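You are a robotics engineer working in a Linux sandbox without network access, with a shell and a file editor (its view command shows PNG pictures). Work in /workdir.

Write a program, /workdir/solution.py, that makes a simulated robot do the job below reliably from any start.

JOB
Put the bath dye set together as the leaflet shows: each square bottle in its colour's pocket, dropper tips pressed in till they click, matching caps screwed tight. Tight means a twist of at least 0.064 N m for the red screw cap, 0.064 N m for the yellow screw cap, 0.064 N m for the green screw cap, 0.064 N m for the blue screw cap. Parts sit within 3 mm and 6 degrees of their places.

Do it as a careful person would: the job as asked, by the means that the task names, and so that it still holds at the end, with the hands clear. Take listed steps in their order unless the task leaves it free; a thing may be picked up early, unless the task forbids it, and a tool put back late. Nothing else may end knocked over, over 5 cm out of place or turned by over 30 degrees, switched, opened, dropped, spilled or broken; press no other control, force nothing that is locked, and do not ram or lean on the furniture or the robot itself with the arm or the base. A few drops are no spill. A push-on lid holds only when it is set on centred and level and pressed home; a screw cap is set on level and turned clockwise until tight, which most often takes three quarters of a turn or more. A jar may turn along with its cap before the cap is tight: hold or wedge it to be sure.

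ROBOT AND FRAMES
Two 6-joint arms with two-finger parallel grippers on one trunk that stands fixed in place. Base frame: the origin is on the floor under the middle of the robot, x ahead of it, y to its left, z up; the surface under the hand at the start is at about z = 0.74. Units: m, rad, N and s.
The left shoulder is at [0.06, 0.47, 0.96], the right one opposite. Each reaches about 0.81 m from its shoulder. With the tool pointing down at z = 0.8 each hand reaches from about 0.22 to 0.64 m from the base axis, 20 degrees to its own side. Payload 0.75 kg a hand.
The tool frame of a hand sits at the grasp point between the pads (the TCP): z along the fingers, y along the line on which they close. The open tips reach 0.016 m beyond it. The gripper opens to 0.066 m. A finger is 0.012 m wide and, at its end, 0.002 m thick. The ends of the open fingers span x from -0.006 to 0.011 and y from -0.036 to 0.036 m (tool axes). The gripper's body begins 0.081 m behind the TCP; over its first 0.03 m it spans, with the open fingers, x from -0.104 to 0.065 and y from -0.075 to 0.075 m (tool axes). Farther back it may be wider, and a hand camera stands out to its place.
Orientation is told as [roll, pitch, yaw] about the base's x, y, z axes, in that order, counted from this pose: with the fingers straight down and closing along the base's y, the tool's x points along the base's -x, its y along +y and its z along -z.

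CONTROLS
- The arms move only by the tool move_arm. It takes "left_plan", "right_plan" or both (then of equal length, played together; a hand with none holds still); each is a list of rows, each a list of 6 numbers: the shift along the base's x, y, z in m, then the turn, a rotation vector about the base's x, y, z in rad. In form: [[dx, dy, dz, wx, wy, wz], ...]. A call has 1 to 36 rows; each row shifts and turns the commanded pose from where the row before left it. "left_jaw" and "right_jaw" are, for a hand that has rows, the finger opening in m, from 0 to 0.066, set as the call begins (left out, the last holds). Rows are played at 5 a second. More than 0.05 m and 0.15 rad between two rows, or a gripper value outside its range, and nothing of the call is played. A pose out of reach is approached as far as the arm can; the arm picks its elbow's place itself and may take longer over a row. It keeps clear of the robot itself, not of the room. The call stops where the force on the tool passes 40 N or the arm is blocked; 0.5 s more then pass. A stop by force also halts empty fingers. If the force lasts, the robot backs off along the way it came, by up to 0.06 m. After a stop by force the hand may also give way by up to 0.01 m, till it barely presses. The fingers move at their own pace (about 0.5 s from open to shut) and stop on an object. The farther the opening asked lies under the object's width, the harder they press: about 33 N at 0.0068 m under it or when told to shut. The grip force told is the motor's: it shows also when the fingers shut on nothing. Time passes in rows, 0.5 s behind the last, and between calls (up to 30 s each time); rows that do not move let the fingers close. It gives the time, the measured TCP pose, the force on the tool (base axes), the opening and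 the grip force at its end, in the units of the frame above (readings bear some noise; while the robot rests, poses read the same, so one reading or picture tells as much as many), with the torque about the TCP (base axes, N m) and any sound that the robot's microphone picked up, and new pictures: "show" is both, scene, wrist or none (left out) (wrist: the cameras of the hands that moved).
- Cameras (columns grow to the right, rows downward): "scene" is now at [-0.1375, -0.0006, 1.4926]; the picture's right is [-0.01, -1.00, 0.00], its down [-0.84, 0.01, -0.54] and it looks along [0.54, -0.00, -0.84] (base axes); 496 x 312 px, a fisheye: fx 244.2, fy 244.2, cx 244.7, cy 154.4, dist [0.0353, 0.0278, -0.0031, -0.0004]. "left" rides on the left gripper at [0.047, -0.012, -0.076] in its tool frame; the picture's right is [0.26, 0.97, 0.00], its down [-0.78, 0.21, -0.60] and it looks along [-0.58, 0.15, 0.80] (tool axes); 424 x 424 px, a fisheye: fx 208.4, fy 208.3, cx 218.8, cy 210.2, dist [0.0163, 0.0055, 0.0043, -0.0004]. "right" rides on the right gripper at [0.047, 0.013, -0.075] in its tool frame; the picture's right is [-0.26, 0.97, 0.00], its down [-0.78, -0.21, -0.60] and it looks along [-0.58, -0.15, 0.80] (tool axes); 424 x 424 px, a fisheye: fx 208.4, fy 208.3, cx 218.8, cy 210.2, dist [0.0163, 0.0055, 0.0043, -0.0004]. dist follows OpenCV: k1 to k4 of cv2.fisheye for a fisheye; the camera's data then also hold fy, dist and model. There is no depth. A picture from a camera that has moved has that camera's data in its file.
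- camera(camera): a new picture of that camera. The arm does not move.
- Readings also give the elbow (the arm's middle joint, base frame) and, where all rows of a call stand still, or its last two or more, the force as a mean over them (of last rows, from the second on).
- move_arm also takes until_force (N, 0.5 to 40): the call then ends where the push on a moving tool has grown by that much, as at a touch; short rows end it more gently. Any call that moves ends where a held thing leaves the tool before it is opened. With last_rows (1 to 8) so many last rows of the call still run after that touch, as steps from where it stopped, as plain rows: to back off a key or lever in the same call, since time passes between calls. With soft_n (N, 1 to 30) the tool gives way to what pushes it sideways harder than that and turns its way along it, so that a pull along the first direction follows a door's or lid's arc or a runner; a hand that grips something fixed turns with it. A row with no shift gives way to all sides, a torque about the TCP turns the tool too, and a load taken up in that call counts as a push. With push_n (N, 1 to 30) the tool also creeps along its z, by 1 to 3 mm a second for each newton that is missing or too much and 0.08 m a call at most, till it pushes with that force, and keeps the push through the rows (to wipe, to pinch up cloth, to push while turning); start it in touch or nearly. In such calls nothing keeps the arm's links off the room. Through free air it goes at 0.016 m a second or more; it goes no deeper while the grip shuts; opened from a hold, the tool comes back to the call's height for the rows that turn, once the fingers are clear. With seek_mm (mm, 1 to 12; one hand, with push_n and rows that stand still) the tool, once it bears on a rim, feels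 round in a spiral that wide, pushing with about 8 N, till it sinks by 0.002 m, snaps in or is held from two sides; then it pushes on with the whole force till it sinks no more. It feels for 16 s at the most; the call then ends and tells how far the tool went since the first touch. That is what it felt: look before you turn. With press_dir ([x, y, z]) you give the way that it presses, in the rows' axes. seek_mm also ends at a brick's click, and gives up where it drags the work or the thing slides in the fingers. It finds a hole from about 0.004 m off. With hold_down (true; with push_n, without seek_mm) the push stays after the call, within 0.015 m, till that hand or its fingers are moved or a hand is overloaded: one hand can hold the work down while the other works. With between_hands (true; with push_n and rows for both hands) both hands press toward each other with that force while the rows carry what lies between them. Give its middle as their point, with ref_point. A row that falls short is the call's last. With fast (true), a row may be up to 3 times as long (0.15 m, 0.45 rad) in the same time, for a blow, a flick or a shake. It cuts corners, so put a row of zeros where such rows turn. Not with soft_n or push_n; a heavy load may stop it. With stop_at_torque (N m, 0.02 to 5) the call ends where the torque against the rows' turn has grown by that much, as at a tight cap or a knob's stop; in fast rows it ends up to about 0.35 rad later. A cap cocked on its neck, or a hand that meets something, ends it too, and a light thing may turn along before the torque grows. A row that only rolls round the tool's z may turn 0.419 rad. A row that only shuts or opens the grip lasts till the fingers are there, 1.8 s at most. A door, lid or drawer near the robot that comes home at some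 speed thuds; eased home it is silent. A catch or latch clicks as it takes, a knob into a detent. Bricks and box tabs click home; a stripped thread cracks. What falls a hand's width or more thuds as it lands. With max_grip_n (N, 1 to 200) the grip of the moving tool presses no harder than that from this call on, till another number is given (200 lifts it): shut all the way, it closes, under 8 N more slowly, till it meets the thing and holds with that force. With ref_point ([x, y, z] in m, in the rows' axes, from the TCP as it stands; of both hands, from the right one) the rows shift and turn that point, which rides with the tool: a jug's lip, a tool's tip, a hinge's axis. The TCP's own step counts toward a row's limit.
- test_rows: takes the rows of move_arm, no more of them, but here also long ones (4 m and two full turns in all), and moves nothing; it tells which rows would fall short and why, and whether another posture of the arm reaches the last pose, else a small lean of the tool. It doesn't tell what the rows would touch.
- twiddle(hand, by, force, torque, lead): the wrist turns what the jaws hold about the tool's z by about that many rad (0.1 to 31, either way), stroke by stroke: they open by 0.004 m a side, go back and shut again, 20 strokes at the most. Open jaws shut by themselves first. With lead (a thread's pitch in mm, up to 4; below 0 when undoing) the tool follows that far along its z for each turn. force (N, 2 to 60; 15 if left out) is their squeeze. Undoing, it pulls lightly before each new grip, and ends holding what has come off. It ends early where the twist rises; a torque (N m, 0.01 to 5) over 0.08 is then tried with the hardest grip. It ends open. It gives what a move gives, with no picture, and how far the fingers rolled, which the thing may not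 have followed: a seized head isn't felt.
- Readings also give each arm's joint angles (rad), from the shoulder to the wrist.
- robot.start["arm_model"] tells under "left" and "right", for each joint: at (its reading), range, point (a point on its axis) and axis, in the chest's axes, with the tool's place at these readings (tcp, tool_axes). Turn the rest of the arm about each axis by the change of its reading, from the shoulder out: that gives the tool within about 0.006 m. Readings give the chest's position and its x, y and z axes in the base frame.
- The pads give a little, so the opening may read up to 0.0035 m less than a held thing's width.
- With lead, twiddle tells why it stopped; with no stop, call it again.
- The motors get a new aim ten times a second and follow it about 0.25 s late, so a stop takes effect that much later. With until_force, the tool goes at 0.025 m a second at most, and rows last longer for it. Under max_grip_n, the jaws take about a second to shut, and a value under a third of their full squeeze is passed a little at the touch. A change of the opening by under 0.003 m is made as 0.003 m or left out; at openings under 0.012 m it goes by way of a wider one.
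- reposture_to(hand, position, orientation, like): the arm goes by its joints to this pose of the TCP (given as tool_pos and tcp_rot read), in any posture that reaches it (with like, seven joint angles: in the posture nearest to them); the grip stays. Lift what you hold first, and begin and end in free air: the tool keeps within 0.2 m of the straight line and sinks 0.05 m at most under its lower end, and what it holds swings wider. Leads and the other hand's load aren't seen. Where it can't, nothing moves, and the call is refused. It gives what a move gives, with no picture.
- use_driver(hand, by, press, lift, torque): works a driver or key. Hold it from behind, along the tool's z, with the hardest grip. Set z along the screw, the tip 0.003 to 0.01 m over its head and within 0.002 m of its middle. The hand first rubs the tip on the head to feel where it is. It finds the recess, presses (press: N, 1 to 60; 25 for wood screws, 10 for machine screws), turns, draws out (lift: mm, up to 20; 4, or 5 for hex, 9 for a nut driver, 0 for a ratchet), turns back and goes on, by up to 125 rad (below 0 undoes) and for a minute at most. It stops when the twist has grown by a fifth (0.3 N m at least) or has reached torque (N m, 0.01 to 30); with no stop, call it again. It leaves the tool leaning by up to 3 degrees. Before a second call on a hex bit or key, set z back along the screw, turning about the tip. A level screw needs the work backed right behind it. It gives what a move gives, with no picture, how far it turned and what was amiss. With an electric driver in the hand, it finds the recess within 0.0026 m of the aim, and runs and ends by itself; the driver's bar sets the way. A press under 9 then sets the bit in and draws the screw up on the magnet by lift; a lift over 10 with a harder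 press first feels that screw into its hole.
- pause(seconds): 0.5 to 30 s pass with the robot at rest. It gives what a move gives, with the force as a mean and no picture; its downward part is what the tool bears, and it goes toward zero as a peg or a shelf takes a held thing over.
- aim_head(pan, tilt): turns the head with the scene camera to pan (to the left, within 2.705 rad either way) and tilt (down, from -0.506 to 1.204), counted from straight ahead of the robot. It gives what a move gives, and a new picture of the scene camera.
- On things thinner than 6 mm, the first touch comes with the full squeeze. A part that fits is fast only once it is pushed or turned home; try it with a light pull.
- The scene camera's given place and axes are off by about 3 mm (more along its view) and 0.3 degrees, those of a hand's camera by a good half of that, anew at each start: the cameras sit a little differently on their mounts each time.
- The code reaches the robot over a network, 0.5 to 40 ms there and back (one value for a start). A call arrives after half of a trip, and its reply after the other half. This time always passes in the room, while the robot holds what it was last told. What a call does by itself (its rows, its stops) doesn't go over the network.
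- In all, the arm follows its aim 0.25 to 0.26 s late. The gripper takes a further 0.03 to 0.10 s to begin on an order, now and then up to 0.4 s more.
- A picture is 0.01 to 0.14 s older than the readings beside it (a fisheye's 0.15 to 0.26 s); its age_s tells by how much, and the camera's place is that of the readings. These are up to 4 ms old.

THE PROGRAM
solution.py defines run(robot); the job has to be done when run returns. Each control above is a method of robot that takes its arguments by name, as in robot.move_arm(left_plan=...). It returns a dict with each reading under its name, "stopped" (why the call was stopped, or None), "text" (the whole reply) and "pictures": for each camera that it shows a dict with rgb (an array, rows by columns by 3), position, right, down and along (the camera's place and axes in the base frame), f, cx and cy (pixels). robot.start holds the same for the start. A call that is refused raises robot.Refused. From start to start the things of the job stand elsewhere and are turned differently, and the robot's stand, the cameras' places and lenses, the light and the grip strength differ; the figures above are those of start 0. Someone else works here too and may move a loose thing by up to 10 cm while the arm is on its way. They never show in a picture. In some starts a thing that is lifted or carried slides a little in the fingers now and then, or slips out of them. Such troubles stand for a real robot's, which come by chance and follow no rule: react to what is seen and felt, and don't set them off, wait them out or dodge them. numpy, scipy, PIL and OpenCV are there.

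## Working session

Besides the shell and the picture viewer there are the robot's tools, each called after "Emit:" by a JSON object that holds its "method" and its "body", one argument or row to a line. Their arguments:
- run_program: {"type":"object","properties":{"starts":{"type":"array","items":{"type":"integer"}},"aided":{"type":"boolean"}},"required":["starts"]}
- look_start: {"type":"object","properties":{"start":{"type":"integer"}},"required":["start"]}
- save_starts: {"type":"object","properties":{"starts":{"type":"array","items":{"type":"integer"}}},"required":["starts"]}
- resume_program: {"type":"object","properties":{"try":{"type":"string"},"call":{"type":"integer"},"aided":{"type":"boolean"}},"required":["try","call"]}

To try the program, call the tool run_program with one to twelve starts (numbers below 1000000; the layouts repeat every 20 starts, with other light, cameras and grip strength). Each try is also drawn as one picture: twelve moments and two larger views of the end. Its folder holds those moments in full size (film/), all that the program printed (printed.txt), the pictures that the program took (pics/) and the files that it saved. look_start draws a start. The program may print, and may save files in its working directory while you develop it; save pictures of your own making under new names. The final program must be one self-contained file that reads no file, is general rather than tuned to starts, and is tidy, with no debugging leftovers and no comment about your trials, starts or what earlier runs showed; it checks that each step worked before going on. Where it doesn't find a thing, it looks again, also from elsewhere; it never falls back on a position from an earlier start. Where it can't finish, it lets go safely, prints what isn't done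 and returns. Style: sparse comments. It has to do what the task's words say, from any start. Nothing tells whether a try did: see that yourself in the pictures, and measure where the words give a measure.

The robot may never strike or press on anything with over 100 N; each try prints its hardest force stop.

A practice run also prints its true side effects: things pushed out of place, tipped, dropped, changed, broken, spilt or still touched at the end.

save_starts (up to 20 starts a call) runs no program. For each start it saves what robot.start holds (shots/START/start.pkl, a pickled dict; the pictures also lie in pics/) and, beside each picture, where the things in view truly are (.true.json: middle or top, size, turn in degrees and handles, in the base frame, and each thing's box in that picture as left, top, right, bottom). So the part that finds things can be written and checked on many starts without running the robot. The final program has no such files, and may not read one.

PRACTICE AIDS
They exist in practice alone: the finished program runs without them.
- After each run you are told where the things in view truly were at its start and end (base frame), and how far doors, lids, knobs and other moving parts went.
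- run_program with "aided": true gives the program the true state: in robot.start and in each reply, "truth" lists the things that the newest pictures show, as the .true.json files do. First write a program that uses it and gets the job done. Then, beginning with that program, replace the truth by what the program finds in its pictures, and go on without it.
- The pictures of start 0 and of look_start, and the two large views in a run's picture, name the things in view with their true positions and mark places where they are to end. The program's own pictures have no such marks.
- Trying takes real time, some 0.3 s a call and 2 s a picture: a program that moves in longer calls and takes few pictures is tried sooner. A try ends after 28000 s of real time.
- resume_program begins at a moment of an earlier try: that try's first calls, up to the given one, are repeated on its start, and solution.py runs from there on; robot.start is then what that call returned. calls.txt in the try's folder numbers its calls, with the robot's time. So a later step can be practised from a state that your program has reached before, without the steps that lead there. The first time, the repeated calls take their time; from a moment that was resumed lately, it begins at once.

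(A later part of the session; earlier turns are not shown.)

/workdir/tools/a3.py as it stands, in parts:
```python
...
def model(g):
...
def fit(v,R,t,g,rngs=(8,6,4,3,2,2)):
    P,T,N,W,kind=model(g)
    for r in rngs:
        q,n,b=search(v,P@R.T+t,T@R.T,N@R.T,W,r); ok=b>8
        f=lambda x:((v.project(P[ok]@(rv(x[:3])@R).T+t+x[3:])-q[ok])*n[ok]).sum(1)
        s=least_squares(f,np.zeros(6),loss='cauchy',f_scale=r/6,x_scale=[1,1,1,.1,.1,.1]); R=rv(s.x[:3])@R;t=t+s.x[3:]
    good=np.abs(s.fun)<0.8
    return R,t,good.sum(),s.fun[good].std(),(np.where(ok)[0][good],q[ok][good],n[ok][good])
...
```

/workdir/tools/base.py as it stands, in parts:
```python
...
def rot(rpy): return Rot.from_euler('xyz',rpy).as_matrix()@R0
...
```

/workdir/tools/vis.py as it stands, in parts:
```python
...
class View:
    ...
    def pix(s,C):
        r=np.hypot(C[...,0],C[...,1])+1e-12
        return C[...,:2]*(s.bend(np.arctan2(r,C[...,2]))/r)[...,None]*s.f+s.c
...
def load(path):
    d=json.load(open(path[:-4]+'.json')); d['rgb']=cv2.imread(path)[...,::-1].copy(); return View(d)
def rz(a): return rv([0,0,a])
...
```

```bash
cd /workdir && cat > tools/a5.py <<'E'
import sys,pickle; sys.path.insert(0,'tools')
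from a3 import *
np.set_printoptions(suppress=True,linewidth=200,precision=2)
F=[f for f in pickle.load(open('view/fits.pkl','rb')) if f[7]>200]
g=np.array([62,35.35,35.45,7.5,45.7,19.8,-27.7,259.8,84.4])*1e-3
st=pickle.load(open('shots/10/start.pkl','rb'))
L=pickle.load(open('runs/005_start10/log.pkl','rb'))
c=np.array([.322,.069,.774]);Ro=rz(np.radians(-89))
D={'left':[],'right':[]}
for f in F:
    i,h,l,v=f[:4]
    R,t,n,sd,obs=fit(v,f[4],f[5],g,(2,2,2))
    K=Kin(st['arm_model'][h]); p=np.array(l[h+'_tool_pos']);Rt=rot(l[h+'_tcp_rot']); q=K.ik(p,Rt,np.array(l[h+'_joint angles'])[J])
    C=Ro@R.T; pt=C@(p-t)+c
    Jm=K.fk(q)[2]; e=np.r_[pt-p,lg(C)]
    qc=K.ik(*L[i][1],q)
    D[h].append((i,Jm,e,q,q-qc,n))
for h in D:
    W=np.array([1e3]*3+[200]*3)
    A=np.vstack([W[:,None]*np.c_[d[1],np.eye(6)[:,:3]] for d in D[h]]); y=np.concatenate([W*d[2] for d in D[h]])
    A=np.vstack([A,np.diag([20]*6+[700]*3)]);y=np.r_[y,np.zeros(9)]
    x=least_squares(lambda x:A@x-y,np.zeros(9),loss='soft_l1',f_scale=.5).x; print(h,np.degrees(x[:6]),x[6:]*1e3)
    for d in D[h]:
        r=d[2]-np.c_[d[1],np.eye(6)[:,:3]]@x
        print(d[0],d[5],r[:3]*1e3,np.degrees(r[3:]),'jres',np.linalg.solve(d[1],r)*1e3,'err',np.round(d[4]*1e3))
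E
python3 tools/a5.py
```

```text
left [ 1.06  0.33 -0.54 -3.42 -0.92 -0.56] [-9.7  -0.81 -0.74]
0 491 [-1.22 -0.59  0.05] [ 0.02 -0.03 -0.14] jres [ 3.07 -0.6   0.82 -0.7  -0.19  0.8 ] err [  0. -30.  14.  -1.   5.  -3.]
1 401 [ 1.51 -0.24 -0.25] [ 0.07 -0.04 -0.01] jres [-1.78  4.25 -7.11 -1.36  3.7  -1.16] err [ -6. -37.  63.  -5. -23.  -4.]
2 396 [-0.88 -0.05  0.36] [-0.15 -0.14  0.08] jres [ 1.7  -4.2   5.4  -0.02 -4.69  3.19] err [-7.  7. 14. 11. -3. -7.]
3 323 [-0.36  0.15  0.14] [-0.02 -0.09  0.18] jres [ 1.11 -1.89  2.21 -1.3  -1.59  4.97] err [-1. -1.  9.  6.  8. -2.]
4 486 [-0.07 -0.69 -0.53] [0.11 0.19 0.06] jres [ 0.16  4.38 -4.83  2.04  3.81  0.16] err [  4. -26.  25.  -8. -10.   8.]
5 516 [-2.59 -0.6   0.89] [-0.01 -0.56  0.05] jres [ 8.46 -8.67 11.25 -8.12 -8.48 12.84] err [  3. -26.  27.   6.  -7.  -0.]
6 477 [ 0.28 -0.81  0.56] [-0.08 -0.08  0.02] jres [ 0.67  0.54 -3.06 -0.3   0.55  1.27] err [ -3. -29.  38.  -6. -11.   1.]
7 400 [ 0.45  0.39 -0.5 ] [0.02 0.24 0.2 ] jres [-2.81  2.   -1.61  3.88  1.99 -1.37] err [-3. 13. 12.  2. -3.  5.]
8 518 [-0.59 -0.43  0.61] [-0.06 -0.47 -0.23] jres [ 3.58 -4.85  6.69 -6.35 -7.24  0.1 ] err [  4. -26.  45.  -5. -23.   1.]
9 318 [ 0.4   0.27 -0.37] [ 0.06 -0.18  0.28] jres [ 0.52  0.5   1.   -4.93 -2.35  8.73] err [ 6.  2. 10.  2.  4.  9.]
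10 413 [0.97 1.14 0.1 ] [ 0.18  0.33 -0.01] jres [-3.91  2.2  -4.81  4.03  8.12 -5.54] err [ -9. -28.  56.   6. -35.  -2.]
11 460 [ 0.14 -0.06 -0.02] [-0.04 -0.11 -0.16] jres [ 0.31 -0.6   1.07 -1.22 -1.89 -2.33] err [  0.  16.  27.  -3. -23.  -3.]
12 427 [-0.48 -0.    0.12] [-0.12  0.1  -0.02] jres [-0.22 -1.36  1.81  2.66 -1.09 -1.73] err [ 5.  7. 14.  1. -5.  3.]
13 521 [-1.28 -0.9  -0.35] [ 0.08  0.06 -0.04] jres [ 3.4   1.67 -1.35  0.42  1.53  2.57] err [ -0. -30.  32.   3. -10.   1.]
14 498 [-0.83 -0.4  -0.05] [ 0.02  0.02 -0.05] jres [ 1.97 -0.01  0.18  0.02  0.3   1.13] err [  9. -33.  35.  -7.  -0.  14.]
15 264 [ 0.17 -1.28  2.23] [-0.41 -0.48  0.13] jres [ 2.03 -8.13  3.79  0.44 -6.88  3.78] err [ 8. -4. 17. -1. -3.  0.]
16 392 [-1.52 -0.08 -0.61] [-0.16 -0.11  0.09] jres [ 3.2  -3.69  7.18  0.46 -6.75  4.81] err [-9.  4. -3. 11.  7. -6.]
17 361 [-0.98 -0.66  0.93] [-0.08 -0.16 -0.06] jres [ 3.45 -3.98  2.59 -1.25 -1.61  3.09] err [ -1. -26.  19.  -3.   1.  -2.]
18 265 [ 1.06 -0.93  0.24] [0.52 0.47 0.72] jres [ -1.41   9.53 -15.44   0.16  16.87  12.97] err [-10.   6.  21.   8.  -1.  -1.]
19 495 [-1.6  -0.04  0.88] [-0.13 -0.26 -0.08] jres [ 3.57 -7.1   8.62 -2.08 -6.29  1.96] err [ -2. -19.  18.   6.  -6.  -6.]
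20 494 [-0.96  0.63 -0.68] [-0.09  0.02 -0.11] jres [ 0.6  -3.66  8.44  1.16 -6.06 -1.41] err [-7. -2. 15.  2. -9. -6.]
21 364 [1.17 1.74 0.71] [ 0.15  0.03 -0.03] jres [-3.1  -2.41  2.16 -1.1   2.85 -3.2 ] err [ -5. -25.  43.  13. -11.  -7.]
23 355 [-2.48  1.77  2.84] [ 0.41 -1.72 -0.03] jres [ 12.64 -24.06  34.62 -28.34 -20.83  18.55] err [-15.  -2.  -8.  24.  26.  -9.]
24 329 [1.64 2.13 2.37] [0.35 1.14 0.47] jres [-13.07   1.96 -14.12  16.48  28.81 -16.91] err [ -7.  10.  -3.  30.  17. -33.]
25 459 [-0.08  0.11 -0.4 ] [ 0.02 -0.03  0.  ] jres [ 0.27  0.05  1.36 -0.67 -1.45  0.58] err [ -1. -26.  40.  -4. -25.   3.]
31 490 [ 0.07 -0.01 -0.08] [-0.02 -0.05 -0.04] jres [ 0.11 -0.25  0.74 -0.61 -1.24 -0.31] err [  4. -27.  34.  -5. -16.   8.]
37 437 [ 0.59 -0.21  0.11] [-0.03 -0.02 -0.03] jres [-0.8   1.04 -2.3  -0.02  0.64 -1.37] err [-3.  5. 24. -4. -9.  2.]
43 398 [ 0.31  0.15 -0.34] [ 0.04  0.03 -0.01] jres [-0.72  1.14 -0.81  0.05  0.57 -0.99] err [-6. 13. 17. -3. -7. -2.]
49 445 [ 0.03  0.35 -0.64] [ 0.09  0.04 -0.04] jres [-0.33  1.06  0.42 -0.23  0.24 -0.91] err [  1. -16.  35.  -3. -14.   4.]
55 430 [ 0.18  0.03 -0.18] [ 0.03 -0.06  0.03] jres [ 0.16  0.43 -0.1  -1.37 -0.43  1.32] err [ 4. 16. 14. -3. -4.  6.]
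61 471 [-0.03  0.29 -0.08] [-0.04 -0.03 -0.02] jres [-0.2  -1.33  2.64 -0.14 -2.14 -0.55] err [ -3. -27.  33.  -3. -11.   1.]
67 471 [ 0.16  0.64 -0.45] [-0.    0.13 -0.08] jres [-1.68 -0.33  2.17  2.11 -0.76 -3.82] err [ -5. -25.  33.  -3. -12.  -1.]
73 433 [ 0.43 -0.53 -0.07] [ 0.04 -0.06  0.  ] jres [ 0.3   2.37 -4.05 -1.3   1.71  0.88] err [ 0. 18. 11. -3. -4.  3.]
79 449 [-0.11  0.19 -0.69] [ 0.02 -0.04 -0.05] jres [ 0.3   0.11  2.26 -0.82 -2.42 -0.21] err [ -1.  17.  27.  -4. -11.   2.]
85 454 [-0.04  0.05 -0.18] [ 0.04 -0.09 -0.01] jres [ 0.67 -0.14  0.88 -1.76 -0.98  1.12] err [-1. -7. 12. -4. -3.  2.]
91 434 [ 0.61  0.06 -0.45] [ 0.02  0.17 -0.02] jres [-2.09  2.73 -3.33  2.69  2.46 -3.43] err [ -1. -27.  22.  -3.  -8.   2.]
97 441 [ 0.43  0.25 -0.23] [ 0.02 -0.06 -0.01] jres [-0.55  0.14  0.58 -1.21 -1.06 -0.27] err [ -1.  -2.  33.  -3. -13.   2.]
right [ 0.07 -0.22  0.25 -0.   -0.08 -2.92] [-0.56 -1.29 -0.4 ]
170 505 [-1.94  0.11 -0.6 ] [-0.04 -0.34  0.04] jres [ 5.76 -4.78  9.96 -5.55 -7.82  6.29] err [  2. -14.  15.  -8.   2.   2.]
171 462 [ 0.12  0.38 -0.45] [-0.15 -0.13 -0.06] jres [ 1.49  2.73 -3.4  -3.9   1.92  4.12] err [  6. -17.  26. -19.  -4.  11.]
172 452 [0.07 0.18 0.01] [-0.16  0.17  0.11] jres [-0.46  4.58 -8.18  1.28  7.57 -2.11] err [  4. -20.  29. -16. -12.   5.]
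173 387 [-0.19 -0.54 -0.66] [-0.16 -0.01  0.06] jres [ 0.38 -0.09  2.54 -1.24 -0.04 -0.49] err [ -1. -35.  67.  -6. -38.   5.]
174 427 [-0.83 -0.02 -0.44] [-0.06 -0.6  -0.07] jres [  5.4   -3.32   7.78 -10.99  -8.16  10.86] err [  5.  32.   7. -11.  -2.   8.]
175 500 [-0.24  0.29 -0.58] [-0.12 -0.15  0.08] jres [ 1.96  1.72 -0.99 -3.46  0.07  1.41] err [  1. -16.  25. -15.  -9.   1.]
176 420 [-1.24 -0.03 -0.12] [ 0.08 -0.95 -0.09] jres [  7.27  -8.99  16.76 -14.68 -18.45  13.75] err [  9. -17.  16.  -8.  -5.  10.]
177 458 [-0.51  0.08 -0.11] [-0.15 -0.06  0.12] jres [ 1.63  1.36 -2.21 -2.11  2.76 -0.  ] err [  4. -15.  20. -18.  -6.   2.]
178 308 [ 0.95  0.14 -0.4 ] [-0.36  0.26 -0.22] jres [ -2.15   7.05 -11.91   1.92  12.44   0.65] err [-2. 25. 17. -6. -5. 11.]
179 347 [0.31 0.13 0.19] [0.   0.25 0.01] jres [-1.94  1.95 -4.38  4.21  4.26 -4.  ] err [  5.   6.  26. -12. -11.   3.]
180 267 [-0.35  0.03  0.76] [ 0.2  -0.21  0.06] jres [ 0.97 -5.36  6.95 -1.02 -6.63  0.5 ] err [  4. -23.  32. -10. -16.   2.]
181 411 [-0.3   0.68 -0.06] [ 0.02 -0.39 -0.12] jres [ 3.66 -1.24  1.93 -5.87 -5.2   7.48] err [ -4.  19.  17. -11.  -5.   7.]
182 451 [ 0.09  0.25 -0.43] [-0.12 -0.09 -0.  ] jres [ 0.99  2.22 -2.52 -2.61  1.44  2.01] err [  1. -20.  29. -10.  -8.   6.]
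183 484 [-1.    0.61 -0.7 ] [-0.06  0.02 -0.15] jres [ 2.49  1.84 -0.81 -0.49  0.25  5.36] err [ 3. 32.  1. -7. -3.  7.]
184 524 [-1.85  0.08  0.48] [-0.09 -0.65 -0.03] jres [  7.11  -7.65  12.18 -10.99  -9.07  10.43] err [  1. -16.  22.  -2. -12.  -0.]
185 495 [-0.84  0.22  1.37] [-0.04 -0.74  0.06] jres [  5.52  -8.55  10.97 -11.69  -9.45   6.32] err [  4. -12.  17. -17.   1.   7.]
186 472 [-1.72  0.16  0.28] [ 0.13 -0.62  0.02] jres [  6.18  -8.52  14.27  -8.71 -13.25   8.77] err [ 8. 29.  5. -9. -2.  3.]
187 499 [-0.55 -0.24 -0.2 ] [-0.13 -0.1   0.07] jres [ 1.59 -1.1   2.75 -2.61 -0.4   0.6 ] err [  4.  -8.  14. -10.  -6.  10.]
189 454 [ 0.03 -0.15 -0.91] [-0.21 -0.11 -0.07] jres [ 1.2   2.32 -1.09 -4.    1.2   3.78] err [  6. -15.  23. -17. -13.   5.]
190 387 [-0.63 -0.33  0.2 ] [-0.03 -0.22 -0.03] jres [ 2.03 -3.83  6.13 -3.35 -3.95  3.24] err [  0. -13.  15.  -2.  -4.   2.]
191 314 [ 1.5  -1.2   0.24] [0.36 0.54 0.18] jres [ -8.22  -1.38   1.92  12.87  -0.58 -15.39] err [ 1. 32.  4.  2.  2.  2.]
192 501 [ 1.28 -1.73 -0.18] [-0.3   0.54  0.07] jres [-5.56  4.4  -8.32  6.88 11.72 -7.29] err [-10.   2.  -6.  11.   6.  -9.]
193 435 [ 2.34 -0.65 -0.34] [-0.11  0.17 -0.04] jres [-5.35  4.48 -6.83  1.11  5.93 -4.6 ] err [ -3.  35.   3.  13.   4. -10.]
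195 301 [ 0.48 -0.01  0.28] [ 0.2   0.21 -0.  ] jres [-2.76 -0.41 -0.33  5.16 -0.47 -4.79] err [ 0. 38. -1. -9. -0. -2.]
201 383 [-0.03  0.2   0.24] [ 0.03  0.08 -0.04] jres [-0.32  0.48 -1.75  1.6   1.66 -0.2 ] err [ 2.  2. 19. -8. -9.  3.]
207 313 [ 0.57 -0.05  0.33] [0.2  0.27 0.02] jres [-3.3   0.01 -1.28  6.1   0.71 -6.01] err [-0. 29.  7. -9. -0.  1.]
213 300 [ 0.43 -0.5  -0.7 ] [ 0.28 -0.11  0.02] jres [ -1.52  -3.07   8.01   0.61 -10.13  -2.04] err [-3. 30.  2. -9.  3. -1.]
219 368 [0.04 0.16 0.47] [-0.03  0.15 -0.03] jres [-0.69  1.02 -3.53  2.14  4.22 -0.96] err [ 4. -2. 18. -9. -7.  5.]
225 397 [ 0.31 -0.47  0.07] [0.1  0.23 0.02] jres [-2.71 -0.62  0.86  4.7   0.24 -4.6 ] err [ -1. -14.  19.  -9.  -5.   0.]
231 317 [ 0.15 -0.26  0.32] [0.27 0.02 0.01] jres [-1.59 -3.57  5.29  2.82 -5.63 -2.84] err [ 4. 32.  5. -8. -2.  6.]
237 301 [ 0.38 -0.04  0.36] [ 0.21  0.05 -0.04] jres [-1.8  -1.66  1.6   2.86 -2.56 -2.33] err [ 4. 29.  3. -9.  3.  7.]
243 370 [0.51 0.02 0.16] [ 0.06  0.21 -0.01] jres [-2.31  1.38 -3.07  3.94  2.62 -3.61] err [ -1. -14.  19.  -9.  -6.  -0.]
249 377 [0.19 0.07 0.12] [0.1  0.06 0.  ] jres [-0.95 -0.26 -0.    1.84 -0.68 -1.62] err [ -1.   9.  20.  -9. -10.   0.]
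255 381 [0.45 0.02 0.31] [0.12 0.12 0.  ] jres [-1.86  0.01 -1.11  3.    0.41 -2.95] err [ -0. -12.   4.  -8.   3.  -0.]
261 342 [0.19 0.02 0.19] [ 0.07 -0.07 -0.02] jres [-0.13 -0.97  1.09 -0.47 -1.78  0.37] err [  1. -14.   8.  -9.  -1.   1.]
267 343 [-0.22 -0.01 -0.03] [ 0.08 -0.41 -0.03] jres [ 2.47 -3.61  6.63 -5.67 -7.86  5.31] err [ 0. 12. 15. -8. -7.  0.]
```

```bash
cd /workdir && cat > tools/a6.py <<'E'
import sys,pickle; sys.path.insert(0,'tools')
from a3 import *
np.set_printoptions(suppress=True,linewidth=200,precision=2)
F=[f for f in pickle.load(open('view/fits.pkl','rb')) if f[7]>200]
g=np.array([62,35.35,35.45,7.5,45.7,19.8,-27.7,259.8,84.4])*1e-3
st=pickle.load(open('shots/10/start.pkl','rb'))
c=np.array([.322,.069,.774]);Ro=rz(np.radians(-89))
P,T,N,W,kind=model(g)
D=[]
for f in F:
    i,h,l,v=f[:4]
    if 25<i<170 and i%18!=7 or i>195 and i%18!=3: continue
    R,t,n,sd,obs=fit(v,f[4],f[5],g,(2,2,2))
    K=Kin(st['arm_model'][h]); p=np.array(l[h+'_tool_pos']);Rt=rot(l[h+'_tcp_rot']); q=K.ik(p,Rt,np.array(l[h+'_joint angles'])[J])
    D.append((i,h,v,K,q,p,Rt,obs))
side=np.round((np.arctan2(N[:,1],N[:,0])%(2*np.pi))/(np.pi/2)).astype(int)%4
grp=kind*4+side
def res(x,detail=False):
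    out=[]
    Pm=P+N*x[32:44][grp][:,None]*1e-3; Pm[:,2]+=np.r_[x[44],0,x[45]][kind]*1e-3
    Pw=Pm@(rz(x[30]*1e-2)@Ro).T+c+np.r_[x[28:30],x[31]]*1e-3
    for i,h,v,K,q,p,Rt,(idx,uv,n) in D:
        y=x[:14] if h=='left' else x[14:28]
        a,B,_=K.fk(q+y[:6]*1e-2)
        cp=a+B@(Rt.T@(v.p-p)+y[6:9]*1e-3); cR=B@rv(y[9:12]*1e-2)@Rt.T@v.R
        r=((v.pix((Pw[idx]-cp)@cR)+y[12:14]-uv)*n).sum(1)+x[46:49][kind[idx]]
        out.append(r)
        if detail: print(i,h,'%.2f'%r.std(),end='; ')
    pr=np.r_[np.tile([.01]*6+[1]*3+[3]*3+[1]*2,2),[3,3,2,30],[1]*17]
    return np.r_[np.concatenate(out),x*pr*3]
s=least_squares(res,np.zeros(49),loss='soft_l1',f_scale=.5,max_nfev=25); x=s.x; res(x,True); print()
for y in (x[:14],x[14:28]): print('joint deg',np.degrees(y[:6]*1e-2),'cam mm',y[6:9],'rot',np.degrees(y[9:12]*1e-2),'pp',y[12:])
print(x[28:32],'\n',x[32:44].reshape(3,4),x[44:])
E
time python3 tools/a6.py
```

```text
0 left 0.37; 1 left 0.37; 2 left 0.22; 3 left 0.34; 4 left 0.18; 5 left 0.39; 6 left 0.14; 7 left 0.22; 8 left 0.21; 9 left 0.37; 10 left 0.19; 11 left 0.22; 12 left 0.25; 13 left 0.22; 14 left 0.31; 15 left 0.21; 16 left 0.24; 17 left 0.93; 18 left 0.42; 19 left 0.26; 20 left 0.22; 21 left 0.20; 23 left 0.28; 24 left 0.34; 25 left 0.26; 43 left 0.22; 61 left 0.15; 79 left 0.33; 97 left 0.27; 170 right 0.36; 171 right 0.16; 172 right 0.23; 173 right 0.19; 174 right 0.20; 175 right 0.26; 176 right 0.22; 177 right 0.19; 178 right 0.33; 179 right 0.21; 180 right 0.54; 181 right 0.53; 182 right 0.17; 183 right 0.79; 184 right 0.16; 185 right 0.25; 186 right 0.17; 187 right 0.28; 189 right 0.31; 190 right 0.21; 191 right 0.23; 192 right 0.23; 193 right 0.27; 195 right 0.14; 201 right 0.30; 219 right 0.26; 237 right 0.19; 255 right 0.33; 
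joint deg [ 1.11  0.45 -0.28 -2.35 -0.69 -1.29] cam mm [ 2.59 -0.52 -2.73] rot [ 0.11 -0.22  0.  ] pp [-0.3   0.24]
joint deg [-0.42  0.06 -0.21  0.52  0.47 -3.22] cam mm [ 1.61  0.02 -1.1 ] rot [-0.02 -0.04  0.  ] pp [ 0.05 -0.11]
[ 1.07 -0.04 -0.6  -0.  ] 
 [[ 0.03 -0.55 -0.19 -0.28]
 [ 0.22  0.32 -0.09 -0.35]
 [ 0.14  0.06  0.07  0.06]] [ 1.03  1.79  0.37 -0.04 -0.11]
real	0m51.763s
user	0m55.591s
sys	0m0.920s
```

```bash
mkdir -p /workdir/src && cd /workdir && cat > src/a_geom.py <<'E'
"""Assembles the bath dye set: bottles into their pockets, dropper tips pressed in, caps screwed on."""
import cv2
import numpy as np
from scipy.spatial.transform import Rotation

UP = np.array([0.0, 0.0, 1.0])
DOWNWARD = np.diag([-1.0, 1.0, -1.0])
TABLE = 0.74


def turn(w):
    return cv2.Rodrigues(np.asarray(w, float))[0]


def turn_of(R):
    return Rotation.from_matrix(R).as_rotvec()


def yawed(angle):
    return turn([0.0, 0.0, angle])


def yaw_of(R):
    return float(np.arctan2(R[1, 0], R[0, 0]))


def wrap(angle, period=2 * np.pi):
    return (angle + period / 2) % period - period / 2


def norm(v):
    return float(np.linalg.norm(v))


def unit(v):
    return v / (np.linalg.norm(v, axis=-1, keepdims=True) + 1e-12)


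class Pose:
    def __init__(self, p, R=None):
        self.p = np.array(p, float)
        self.R = np.eye(3) if R is None else np.array(R, float)

    def __call__(self, points):
        return np.asarray(points, float) @ self.R.T + self.p

    def __matmul__(self, other):
        return Pose(self(other.p), self.R @ other.R)

    def inv(self):
        return Pose(-self.R.T @ self.p, self.R.T)

    def moved(self, shift, spin=(0, 0, 0)):
        return Pose(self.p + shift, turn(spin) @ self.R)

    def to(self, other):
        return np.r_[other.p - self.p, turn_of(other.R @ self.R.T)]

    def raised(self, height):
        return Pose(self.p + height * UP, self.R)


def squared_up(M):
    u, _, v = np.linalg.svd(np.asarray(M, float))
    return u @ v


class View:
    """A fisheye picture and the pose of its camera."""

    def __init__(self, picture):
        self.rgb = np.asarray(picture["rgb"], np.float32)
        self.f = np.array([picture["f"], picture.get("fy", picture["f"])])
        self.centre = np.array([picture["cx"], picture["cy"]])
        self.k = np.asarray(picture.get("dist", np.zeros(4)), float)
        axes = np.array([picture["right"], picture["down"], picture["along"]]).T
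        self.cam = Pose(picture["position"], squared_up(axes))
        self.free = np.ones(self.rgb.shape[:2], np.float32)
        self.tool = None

    def bend(self, t):
        s = t * t
        return t * (1 + s * (self.k[0] + s * (self.k[1] + s * (self.k[2] + s * self.k[3]))))

    def project(self, points):
        c = (np.asarray(points) - self.cam.p) @ self.cam.R
        r = np.hypot(c[..., 0], c[..., 1]) + 1e-12
        angle = np.minimum(np.arctan2(r, c[..., 2]), 1.6)
        return c[..., :2] * (self.bend(angle) / r)[..., None] * self.f + self.centre

    def rays(self, pixels):
        m = (np.asarray(pixels, float) - self.centre) / self.f
        d = np.hypot(m[..., 0], m[..., 1]) + 1e-12
        grid = np.linspace(0, 1.6, 400)
        t = np.interp(d, self.bend(grid), grid)
        return np.concatenate([m * (np.sin(t) / d)[..., None], np.cos(t)[..., None]], -1) @ self.cam.R.T

    def on_level(self, pixels, z):
        r = self.rays(pixels)
        return self.cam.p + r * ((z - self.cam.p[2]) / r[..., 2])[..., None]

    def read(self, pixels, image=None):
        q = np.asarray(pixels, np.float32)
        image = self.rgb if image is None else image
        grid = q.reshape(1, -1, 2) if q.ndim != 3 else q
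        out = cv2.remap(image, grid[..., 0], grid[..., 1], cv2.INTER_LINEAR)
        return out.reshape(q.shape[:-1] + image.shape[2:])

    def sample(self, points, image=None):
        return self.read(self.project(points), image)


def level_grid(centre, half, step, yaw=0.0):
    """World points of a horizontal raster; columns run along the yawed x, rows along the yawed y."""
    x, y = np.meshgrid(*[np.arange(-round(h / step), round(h / step) + 1) * step for h in half])
    return Pose(centre, yawed(yaw))(np.stack([x, y, 0 * x], -1))

E
cat > src/b_edges.py <<'E'

class Edges:
    """Samples on a thing's edges: point, tangent, outward normal, and the colour step expected outward."""

    def __init__(self, point, tangent, normal, step, group=0):
        self.point, self.tangent, self.normal = point, tangent, normal
        self.step = np.broadcast_to(np.asarray(step, float), point.shape).copy()
        self.group = np.broadcast_to(group, len(point)).copy()

    def fields(self):
        return self.point, self.tangent, self.normal, self.step, self.group

    def __add__(self, other):
        return Edges(*[np.concatenate(pair) for pair in zip(self.fields(), other.fields())])

    def __getitem__(self, keep):
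        return Edges(*[f[keep] for f in self.fields()])

    def __len__(self):
        return len(self.point)


def joined(parts):
    return sum(parts[1:], parts[0])


def line(a, b, normal, step, group=0, spacing=0.003):
    a, b = np.array(a, float), np.array(b, float)
    t = np.linspace(0, 1, max(2, int(norm(b - a) / spacing) + 1))[:, None]
    ones = np.ones_like(t)
    return Edges(a + t * (b - a), ones * unit(b - a), ones * np.array(normal, float), step, group)


def rectangle(centre, size, step, group=0, spacing=0.003, trim=0.003):
    sides = []
    for axis in (0, 1):
        along = np.eye(3)[1 - axis] * (size[1 - axis] / 2 - trim)
        for normal in (np.eye(3)[axis], -np.eye(3)[axis]):
            middle = np.array(centre) + normal * size[axis] / 2
            sides.append(line(middle - along, middle + along, normal, step, group, spacing))
    return joined(sides)


def circle(radius, z, step, group=0, count=48):
    a = np.arange(count) * 2 * np.pi / count
    normal = np.stack([np.cos(a), np.sin(a), 0 * a], 1)
    return Edges(normal * radius + z * UP, np.cross(UP, normal), normal, step, group)


def find_edges(view, edges, pose, reach):
    """Looks across each projected sample for the expected step; gives its pixel, direction and strength."""
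    at = view.project(pose(edges.point))
    along = unit(view.project(pose(edges.point + 1e-4 * edges.tangent)) - at)
    across = along[:, ::-1] * [-1, 1]
    outward = view.project(pose(edges.point + 1e-4 * edges.normal)) - at
    across *= np.sign((outward * across).sum(1))[:, None]
    s = np.arange(-reach - 1, reach + 1.01, 0.5)
    track = at[:, None] + across[:, None] * s[:, None]
    profile = sum(view.read(track + k * along[:, None]) for k in (-1, 0, 1)) / 3
    change = (profile[:, 3:] - profile[:, :-3]) / 1.5
    slope = (change * edges.step[:, None]).sum(2)
    unsigned = ~edges.step.any(1)
    slope[unsigned] = np.linalg.norm(change[unsigned], axis=2) / np.sqrt(3)
    s = (s[3:] + s[:-3]) / 2
    k = np.argmax((slope * np.exp(-0.5 * (s / (reach + 0.5)) ** 2))[:, 1:-1], 1) + 1
    i = np.arange(len(at))
    a, b, c = slope[i, k - 1], slope[i, k], slope[i, k + 1]
    offset = s[k] + 0.25 * np.clip((a - c) / np.minimum(a - 2 * b + c, -1e-6), -2, 2)
    found = at + across * offset[:, None]
    seen = np.minimum(view.read(at, view.free), view.read(found, view.free)) > 0.9
    return found, across, np.where((b >= a) & (b >= c), b, 0) * seen, seen


class Fit:
    def __init__(self, pose, info, hits, seen):
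        self.pose, self.info, self.hits, self.seen = pose, info, hits, seen
        self.share = hits / max(seen, 1)


def fit_edges(view, model, pose, sigma, reaches=(6, 4, 3, 2, 2), floor=5.0, prior=None):
    """Refines a pose so that the edges of model(pose) meet the picture's.

    sigma holds the prior's spread: shifts along, then turns about, the thing's own axes.
    Each group of edges may lie a little outward or inward, as blur and glare make it.
    """
    prior = prior or pose
    weight = 1 / np.asarray(sigma, float) ** 2
    bias = np.zeros(4)
    for reach in reaches:
        edges = model(pose)
        if len(edges) < 6:
            return Fit(pose, np.zeros((6, 6)), 0, 0)
        found, across, strength, seen = find_edges(view, edges, pose, reach)
        use = strength > floor
        point, found, across = edges.point[use], found[use], across[use]
        groups = np.eye(4)[edges.group[use]]
        scale = max(0.45, reach / 4)
        for _ in range(3):
            def miss(x):
                return ((view.project((pose @ Pose(x[:3], turn(x[3:])))(point)) - found) * across).sum(1)
            r = miss(np.zeros(6))
            J = np.column_stack([(miss(1e-5 * e) - r) / 1e-5 for e in np.eye(6)] + [groups])
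            r = r + groups @ bias
            w = 1 / (1 + (r / scale) ** 2) ** 2 / (2 * scale) ** 2
            away = prior.inv() @ pose
            H = J.T @ (J * w[:, None]) + np.diag(np.r_[weight, np.full(4, 1 / 0.25 ** 2)])
            g = J.T @ (w * r) + np.r_[weight * np.r_[away.p, turn_of(away.R)], bias / 0.25 ** 2]
            x = -np.linalg.solve(H, g)
            pose, bias = pose @ Pose(x[:3], turn(x[3:6])), bias + x[6:]
    info = np.linalg.inv(np.linalg.inv(H)[:6, :6]) - np.diag(weight)
    return Fit(pose, info, int((np.abs(r) < 0.8).sum()), int(seen.sum()))

E
cat > src/c_stand.py <<'E'

COLOURS = ("red", "yellow", "green", "blue")
STAND_TOP = TABLE + 0.034
POCKET_PITCH = 0.062
POCKET_Y = 0.0075
LABEL_Y = -0.0277
LABEL_RGB = ((235, 70, 80), (240, 230, 90), (70, 195, 105), (60, 105, 215))
LABEL_STEP = ((0, 0.5, 0.5), (0, 0, 1), (1, 0, 0), (1, 0, 0))
GREY = np.full(3, 1 / 3)


def pocket_centre(k):
    return np.array([(k - 1.5) * POCKET_PITCH, POCKET_Y, 0.0])


def stand_edges():
    parts = [rectangle((0, 0, -0.0005), (0.2594, 0.0837), (0, -0.5, -0.5), 0)]
    for k in range(4):
        parts.append(rectangle(pocket_centre(k) - 0.001 * UP, (0.0354, 0.0354), GREY, 1))
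        parts.append(rectangle(((k - 1.5) * POCKET_PITCH, LABEL_Y, 0.0003), (0.0457, 0.0198), LABEL_STEP[k], 2))
    return joined(parts)


def stand_template(step):
    g = level_grid((0, 0, 0), (0.13, 0.042), step / 3)
    image = np.full(g.shape, 235, np.float32)
    for k in range(4):
        dx = np.abs(g[..., 0] - (k - 1.5) * POCKET_PITCH)
        image[(dx < 0.0177) & (np.abs(g[..., 1] - POCKET_Y) < 0.0177)] = 125
        image[(dx < 0.023) & (np.abs(g[..., 1] - LABEL_Y) < 0.01)] = LABEL_RGB[k]
    size = (2 * round(0.13 / step) + 1, 2 * round(0.042 / step) + 1)
    return cv2.GaussianBlur(cv2.resize(image, size, interpolation=cv2.INTER_AREA), (0, 0), 0.8)


def tints(rgb):
    """Brightness and two colour differences, little affected by the light's strength."""
    r, g, b = np.moveaxis(np.log(rgb + 25), -1, 0)
    return np.stack([0.7 * np.log(rgb.min(-1) + 25), r - g, 0.5 * (r + g) - b], -1).astype(np.float32)


def match_stand(view, centre, half, yaws, step=0.003):
    """The best match of the stand's top within a square about centre: (score, pose)."""
    template = tints(stand_template(step))
    best = (-1.0, None)
    for yaw in yaws:
        grid = level_grid((*centre[:2], STAND_TOP), (half + 0.13, half + 0.042), step, yaw)
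        image = tints(cv2.GaussianBlur(view.sample(grid), (0, 0), 0.6))
        free = view.sample(grid, view.free) > 0.5
        if free.sum() < template.size / 6:
            continue
        image[~free] = image[free].mean(0)
        _, score, _, (col, row) = cv2.minMaxLoc(cv2.matchTemplate(image, template, cv2.TM_CCOEFF_NORMED))
        if score > best[0]:
            best = (score, Pose(grid[row + template.shape[0] // 2, col + template.shape[1] // 2], yawed(yaw)))
    return best

E
cat > tools/dev.py <<'E'
import sys,glob,json,pickle,time,os
exec(''.join(open(f).read() for f in sorted(glob.glob('/workdir/src/[a-y]_*.py'))))
np.set_printoptions(suppress=True,linewidth=220,precision=2)
def start(s): return pickle.load(open(f'/workdir/shots/{s}/start.pkl','rb'))
def things(s):
    T={}
    for c in ['scene','left','right']:
        for t in json.load(open(f'/workdir/shots/{s}/pics/000_{c}.true.json'))['things']: T[(t['name'],tuple(t['centre']))]=t
    return list(T.values())
def named(T,n): return [t for t in T if t['name']==n]
def show(name,ims,cols=3):
    ims=[np.clip(i,0,255).astype(np.uint8) for i in ims]
    H=max(i.shape[0] for i in ims);W=max(i.shape[1] for i in ims)
    ims=[np.pad(i,((0,H-i.shape[0]),(0,W-i.shape[1]),(0,0))) for i in ims]
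    while len(ims)%cols: ims.append(ims[0]*0)
    cv2.imwrite(f'/workdir/view/{name}.png',np.vstack([np.hstack(ims[i:i+cols]) for i in range(0,len(ims),cols)])[...,::-1])
def crop(view,P,half=60,sc=4,marks=(),text=''):
    c=np.round(view.project(P)).astype(int) if len(P)==3 else np.array(P)
    M=np.array([[-sc,0,(half+c[0])*sc],[0,-sc,(half+c[1])*sc]],float)
    im=np.clip(cv2.warpAffine(view.rgb,M,(2*half*sc,2*half*sc),flags=cv2.INTER_CUBIC),0,255).astype(np.uint8)
    for pts,col in marks:
        for q in (pts if pts.shape[1]==2 else view.project(pts))@M[:,:2].T+M[:,2]: cv2.circle(im,(int(round(q[0]*8)),int(round(q[1]*8))),8,col,-1,cv2.LINE_AA,3)
    cv2.putText(im,text,(4,14),0,0.45,(255,255,0),1)
    return im
E
cat > tools/t1.py <<'E'
exec(open('/workdir/tools/dev.py').read())
E_=stand_edges()
for s in range(20):
    v=View(start(s)['pictures']['scene']); t=named(things(s),'dye stand')[0]; t0=time.time()
    sc,P=match_stand(v,(.4,0.05),0.3,np.radians(np.arange(-180,180,6)))
    f=fit_edges(v,lambda p:E_,P,[.01,.01,.003,.01,.01,.1],(2,1.5,1))
    print(s,'%.2f'%sc,(P.p-t['centre'])[:2]*1e3,'%.1f'%(np.degrees(yaw_of(P.R))-t['yaw']),(f.pose.p-t['centre']-[0,0,.017])*1e3,'%.1f'%(np.degrees(yaw_of(f.pose.R))-t['yaw']),f.hits,f.seen,'%.1fs'%(time.time()-t0))
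E
python3 tools/t1.py
```

```text
0 0.74 [-2.  4.] -2.0 [-0.69  4.81 -0.94] -0.5 470 534 3.9s
1 0.78 [ 4. -5.] 0.0 [ 5.07 -5.09  0.98] -0.2 484 534 3.5s
2 0.76 [-6. -3.] -1.0 [-4.25 -1.97 -2.58] -0.2 478 534 3.8s
3 0.73 [-3.  7.] -3.0 [-1.6   6.56  1.07] -0.8 432 534 3.3s
4 0.76 [-1.63  8.65] -2.0 [ 1.39  8.64 -0.51] -0.5 466 534 3.6s
5 0.67 [ 5. -5.] 3.0 [ 4.54 -3.69  1.86] -0.1 475 534 3.5s
6 0.76 [8. 0.] 2.0 [ 8.83  0.95 -0.41] -0.6 473 534 4.0s
7 0.68 [0.55 2.73] -2.0 [ 2.    1.57 -0.84] 0.4 478 534 4.3s
8 0.70 [-7.  5.] -2.0 [-2.94  5.81 -1.49] 0.1 503 534 4.1s
9 0.78 [0. 2.] -1.0 [1.14 2.08 1.02] 0.5 471 534 4.0s
10 0.78 [ 3. -4.] -1.0 [ 1.67 -3.33  1.48] 0.1 496 534 4.2s
11 0.80 [-1.  4.] -1.0 [-0.76  5.03  0.91] 0.1 477 534 4.1s
12 0.75 [1. 7.] -1.0 [1.6  7.89 1.18] 0.4 472 534 4.1s
13 0.60 [5. 6.] 0.0 [5.09 5.29 0.16] 0.0 446 534 4.2s
14 0.80 [1. 1.] 0.0 [0.99 0.57 0.71] 0.2 468 534 4.3s
15 0.80 [1. 2.] 0.0 [ 1.82  1.95 -0.81] 0.3 476 534 3.9s
16 0.68 [-0.57  0.9 ] -0.0 [ 1.06  2.1  -0.5 ] 0.3 469 534 3.6s
17 0.74 [5.58 5.96] -0.0 [5.14 4.96 2.  ] 0.5 475 534 4.5s
18 0.78 [ 3. 10.] 0.0 [ 4.87  9.48 -0.6 ] 0.0 485 534 3.5s
19 0.75 [-8. -1.] 2.0 [-4.88 -0.46 -2.3 ] 1.0 463 534 3.4s
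```

```bash
cd /workdir && cat > src/d_arm.py <<'E'

JOINTS = [0, 1, 3, 4, 5, 6]
OPEN = 0.066
STILL = [0.0] * 6


class Chain:
    """Kinematics of one arm, from the robot's arm model."""

    def __init__(self, model, chest):
        self.rest = np.array(model["at"])[JOINTS]
        self.limits = np.array(model["range"])[JOINTS]
        self.points = chest(np.array(model["point"])[JOINTS])
        self.axes = unit(np.array(model["axis"])[JOINTS] @ chest.R.T)
        self.tool = chest @ Pose(model["tcp"], squared_up(np.array(model["tool_axes"]).T))
        self.shoulder = self.points[1]

    def solve(self, q):
        link, axes, points = Pose((0, 0, 0)), [], []
        for axis, point, angle in zip(self.axes, self.points, q - self.rest):
            axes.append(link.R @ axis)
            points.append(link(point))
            R = turn(axis * angle)
            link = link @ Pose(point - R @ point, R)
        tool = link @ self.tool
        return tool, np.vstack([np.cross(axes, tool.p - np.array(points)).T, np.array(axes).T])

    def forward(self, q):
        return self.solve(q)[0]

    def inverse(self, pose, q):
        q = np.array(q, float)
        for _ in range(40):
            tool, J = self.solve(q)
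            miss = tool.to(pose)
            if np.abs(miss).max() < 1e-6:
                break
            step = np.linalg.solve(J.T @ J + 1e-7 * np.eye(6), J.T @ miss)
            q += step * min(1.0, 0.25 / np.abs(step).max())
            q[2] = max(q[2], 0.26)
        return q


class Arm:
    """One arm, commanded in true poses: it allows for the joints' offsets and for their friction.

    A moving joint rests at aim + sag - play * direction; sag and play are learnt from each move.
    """

    def __init__(self, robot, side):
        self.robot, self.side = robot, side
        self.sign = 1 if side == "left" else -1
        start = robot.start
        chest = Pose(start["chest position"], squared_up(np.array(start["chest axes"]).T))
        self.chain = Chain(start["arm_model"][side], chest)
        self.offsets = np.zeros(6)
        self.mount = Pose((0, 0, 0))
        self.slack = np.column_stack([np.zeros(6), [0.004, 0.022, 0.010, 0.004, 0.005, 0.004]])
        self.slack_cov = np.array([np.diag([0.01 ** 2, (0.25 * play) ** 2]) for play in self.slack[:, 1]])
        self.take(start)
        self.aim, self.aim_q = self.read_pose, self.q.copy()

    def take(self, reply):
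        self.reply = reply
        R = Rotation.from_euler("xyz", reply[self.side + "_tcp_rot"]).as_matrix() @ DOWNWARD
        self.read_pose = Pose(reply[self.side + "_tool_pos"], R)
        self.q = self.chain.inverse(self.read_pose, np.array(reply[self.side + "_joint angles"])[JOINTS])
        self.gap = reply[self.side + "_finger_gap"]
        self.force = np.array(reply[self.side + "_force"])

    @property
    def pose(self):
        return self.chain.forward(self.q + self.offsets)

    def joints_for(self, pose, near=None):
        return self.chain.inverse(pose, (self.q if near is None else near) + self.offsets) - self.offsets

    def distance(self, point):
        return norm((point - self.chain.shoulder)[:2])

    def learn(self, before, direction):
        travel = np.abs(self.q - before).max()
        for j in range(6):
            self.slack_cov[j, 0, 0] += 0.001 ** 2 + (0.03 * travel) ** 2
            if direction[j]:
                h = np.array([1.0, -direction[j]])
                spread = self.slack_cov[j] @ h
                gain = spread / (h @ spread + 0.0015 ** 2 + (0.03 * travel) ** 2)
                self.slack[j] += gain * (self.q[j] - self.aim_q[j] - h @ self.slack[j])
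                self.slack_cov[j] -= np.outer(gain, spread)

    def send(self, aims, jaw=None, still=0, **options):
        """Plays the joint aims as rows, split where they are too long for one."""
        rows = []
        for q in aims:
            aim = self.chain.forward(q)
            step = self.aim.to(aim)
            count = int(max(norm(step[:3]) / 0.048, norm(step[3:]) / 0.145)) + 1
            rows += [(step / count).tolist()] * count
            self.aim, self.aim_q = aim, q
        rows = (rows + [STILL] * still) or [STILL]
        if jaw is not None:
            options[self.side + "_jaw"] = float(np.clip(jaw, 0, OPEN))
        show = options.pop("show", None)
        for i in range(0, len(rows), 36):
            if show and i + 36 >= len(rows):
                options["show"] = show
            self.take(self.robot.move_arm(**{self.side + "_plan": rows[i:i + 36]}, **options))
            if self.reply["stopped"] or "out of reach" in self.reply["text"]:
                self.lose_aim()
                return False
        return True

    def lose_aim(self):
        self.aim, self.aim_q = self.read_pose, self.q.copy()
        self.slack[:, 0] = 0
        self.slack_cov[:, 0, 0] = 0.015 ** 2

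    def follow(self, poses, learn=True, **options):
        sag, play = self.slack.T
        q, aim, aims, direction = self.q, self.aim_q, [], np.zeros(6)
        for pose in poses:
            goal = self.joints_for(pose, q)
            moving = np.abs(goal - q) > 0.0006
            direction = np.where(moving, np.sign(goal - q), direction)
            taut = np.where(moving, q - sag + play * direction, aim)
            if not aims and np.abs(taut - aim).max() > 0.01 and np.abs(goal - q).max() > 0.01:
                aims.append(taut)
            aim = np.where(moving, goal - sag + play * direction, aim)
            q = np.where(moving, goal, q)
            aims.append(aim)
        before = self.q
        done = self.send(aims, **options)
        if done and learn:
            self.learn(before, direction)
        return done

    def move(self, *goals, step=0.03, **options):
        """Goes along straight lines through the goals, by at most step a row."""
        poses, here = [], self.pose
        for goal in goals:
            way = here.to(goal)
            count = int(max(norm(way[:3]) / step, norm(way[3:]) / 0.13)) + 1
            poses += [here.moved(way[:3] * i / count, way[3:] * i / count) for i in range(1, count + 1)]
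            here = goal
        return self.follow(poses, **options)

    def settle(self, goal, within=0.0006, tries=6, **options):
        for _ in range(tries):
            miss = self.pose.to(goal)
            if norm(miss[:2]) < within and abs(miss[2]) < 2 * within and norm(miss[3:]) < 0.012:
                return True
            if not self.move(goal, step=0.006, **options):
                return False
        return False

    def look(self):
        reply = self.robot.camera(camera=self.side)
        view = View(reply["pictures"][self.side])
        view.q, view.gap = self.q.copy(), self.gap
        view.in_tool = self.read_pose.inv() @ view.cam
        return self.place(view)

    def place(self, view):
        view.tool = self.chain.forward(view.q + self.offsets)
        view.cam = view.tool @ self.mount @ view.in_tool
        return view

    def calibrate(self, sightings, stand):
        """Finds the joint offsets that make all sightings of the level stand agree; gives the stand's pose."""
        spread = np.r_[0.015, 0.015, 0.015, 0.06, 0.06, 0.06, np.full(3, 0.0015), np.full(3, 0.003), 0.006, 0.006, 0.002, 0.012]
        whiten = [np.linalg.cholesky(np.linalg.inv(np.linalg.inv(info + np.eye(6)) + np.diag([3e-4] * 3 + [4e-3] * 3) ** 2)).T
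                  for _, _, info in sightings]

        def unpack(x):
            return x[:6], Pose(x[6:9], turn(x[9:12])), stand.moved(x[12:15], x[15] * UP)

        def miss(x):
            offsets, mount, place = unpack(x)
            out = [x / spread]
            for (view, seen, _), w in zip(sightings, whiten):
                d = place.inv() @ self.chain.forward(view.q + offsets) @ mount @ view.in_tool @ seen
                out.append(w @ np.r_[d.p, turn_of(d.R)])
            return np.concatenate(out)

        x = np.zeros(16)
        for _ in range(4):
            r = miss(x)
            J = np.column_stack([(miss(x + 1e-6 * e) - r) / 1e-6 for e in np.eye(16)])
            x -= np.linalg.lstsq(J, r, rcond=None)[0]
        self.offsets, self.mount, place = unpack(x)
        self.residual = miss(x)[16:].reshape(-1, 6)
        return place


def hand(point, yaw=0.0):
    """The tool at point with its fingers straight down."""
    return Pose(point, yawed(yaw) @ DOWNWARD)

E
cat > tools/xlib.py <<'E'

import pickle
np.set_printoptions(suppress=True,linewidth=220,precision=2)
def truth(st,name): return [t for t in st['truth'] if t['name']==name]
VIEWS=[]
def keep(v,tag=''):
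    VIEWS.append((tag,v)); return v
def dump(extra=None):
    out=[]
    for tag,v in VIEWS:
        d=dict(v.__dict__); d['rgb']=v.rgb.astype(np.uint8); d.pop('free')
        for k in list(d):
            if isinstance(d[k],Pose): d[k]=('pose',d[k].p,d[k].R)
        out.append((tag,d))
    pickle.dump((out,extra),open('views.pkl','wb'))
def rep(a,goal=None,tag=''):
    l=a.reply; s=f"{l['time_s']:.1f} {a.side} {tag} p {a.pose.p*1e3}"
    if goal is not None: m=goal.to(a.pose); s+=f" err {m[:3]*1e3} {np.degrees(m[3:])}"
    s+=f" F {a.force} M {l[a.side+'_moment']} gap {a.gap*1e3:.1f} g {l[a.side+'_grasp_force']}"
    ex=[ln for ln in l['text'].split('\n') if not ln.startswith(('time_s','left_','right_','chest','head','left joints','right joints'))]
    print(s,*ex)
def quick_cal(a,stand):
    E_=stand_edges(); S=[]
    c=stand.p.copy(); d=(c-a.chain.shoulder)[:2]
    if norm(d)>0.55: c[:2]=a.chain.shoulder[:2]+unit(d)*0.55
    cur=stand
    for dx,dy,z,yaw in ((0,0,.93,0),(-.03,.04,.88,0.35),(0,0,.88,-.7),(-0.02,0.0,.85,0)):
        g=hand([c[0]+dx,c[1]+dy*a.sign,z],yaw*a.sign); a.move(g); a.settle(g,0.003,1)
        v=keep(a.look(),'cal'); P=cur
        if not S:
            sc,P=match_stand(v,cur.p,0.05,yaw_of(cur.R)+np.radians(np.arange(-9,10,3))); print('match',sc)
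        f=fit_edges(v,lambda p:E_,P,[.02,.02,.02,.1,.1,.1],(10,8,6,4,3,2,2))
        S.append((v,v.cam.inv()@f.pose,f.info)); d=cur.to(f.pose)
        cur=a.calibrate(S,stand)
        print('fit',f.hits,f.seen,d[:3]*1e3,np.degrees(d[3:]),'offs',np.degrees(a.offsets),a.mount.p*1e3,'stand',cur.p*1e3,np.degrees(yaw_of(cur.R)),'res',np.abs(a.residual).max(1))
    return cur
def scene_stand(robot):
    v=View(robot.start['pictures']['scene']); E_=stand_edges()
    sc,P=match_stand(v,(.4,0.05),0.3,np.radians(np.arange(-180,180,6)))
    f=fit_edges(v,lambda p:E_,P,[.01,.01,.003,.01,.01,.1],(2,1.5,1))
    return Pose([*f.pose.p[:2],STAND_TOP],yawed(yaw_of(f.pose.R)))
E
cat >> tools/dev.py <<'E'
def load_views(run):
    out,extra=pickle.load(open(glob.glob(f'/workdir/runs/{run}*/views.pkl')[0],'rb')); V=[]
    for tag,d in out:
        v=View.__new__(View); v.__dict__.update({k:(Pose(x[1],x[2]) if isinstance(x,tuple) and len(x)==3 and x[0]=='pose' else x) for k,x in d.items()})
        v.rgb=v.rgb.astype(np.float32); v.free=np.ones(v.rgb.shape[:2],np.float32); v.tag=tag; V.append(v)
    return V,extra
E
cat > tools/mk.sh <<'E'
#!/bin/bash
cd /workdir; cat src/[a-y]_*.py tools/xlib.py $1 > solution.py; python3 -m py_compile solution.py
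E
chmod +x tools/mk.sh
cat > tools/e3.py <<'E'
def run(robot):
    stand=scene_stand(robot); rng=np.random.default_rng(1); D=[]
    for side in ('left','right'):
        a=Arm(robot,side); cur=quick_cal(a,stand)
        c=np.array([cur.p[0],0.06*a.sign,0.85])
        for i in range(8):
            g=hand(c+rng.uniform(-1,1,3)*[.03,.03,.02]); a.move(g); E_=[a.pose.to(g)[:3]*1e3]
            for k in range(4): a.move(g,step=.006); E_.append(a.pose.to(g)[:3]*1e3)
            print(*E_,'play',a.slack[:,1]*1e3)
        g=hand(c); a.settle(g)
        for i in range(8):
            g=g.raised(-0.003); a.move(g); rep(a,g,'down')
        g=Pose(cur([0.0,0,0.04])+[-0.02,0.05*a.sign,0],yawed(0.0)@turn([0,-0.0,0])@DOWNWARD); a.move(g)
        for gap in (.066,.05,.034,.02,.012,0):
            a.send([],jaw=gap,still=3); keep(a.look(),'finger'); rep(a)
        g=hand([0.235,0.05*a.sign+0.02,0.83]); a.move(g.raised(0.03),g); g=g.raised(-0.06); a.move(g,step=.01);a.settle(g); rep(a,g)
        for i in range(10):
            g=g.raised(-0.002); a.move(g,learn=False); rep(a,g,'touch')
        q0=a.aim_q.copy(); J=a.chain.solve(a.q)[1]
        for F in (5,10,15,20,25,15,5,0):
            a.send([q0+J.T@[0,0,-F,0,0,0]/np.array([100,100,100,30,30,30])],still=2); rep(a,None,f'press {F}'); print('   dq',(a.aim_q-a.q)*1e3,'tau',J.T@np.r_[a.force,a.reply[side+'_moment']])
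        g=a.pose.raised(0.02); a.move(g); a.settle(g); rep(a,g)
        print('until'); a.move(g.raised(-0.04),step=0.004,until_force=4); rep(a); keep(a.look(),'touch')
        for i in range(6):
            a.take(robot.move_arm(**{side+'_plan':[[0,0,0.004,0,0,0]]})); rep(a)
        a.lose_aim()
        a.move(a.pose.raised(0.15),hand([0.25,0.35*a.sign,0.98]),jaw=OPEN)
    dump()
E
tools/mk.sh tools/e3.py
```

```text
(no output)
```

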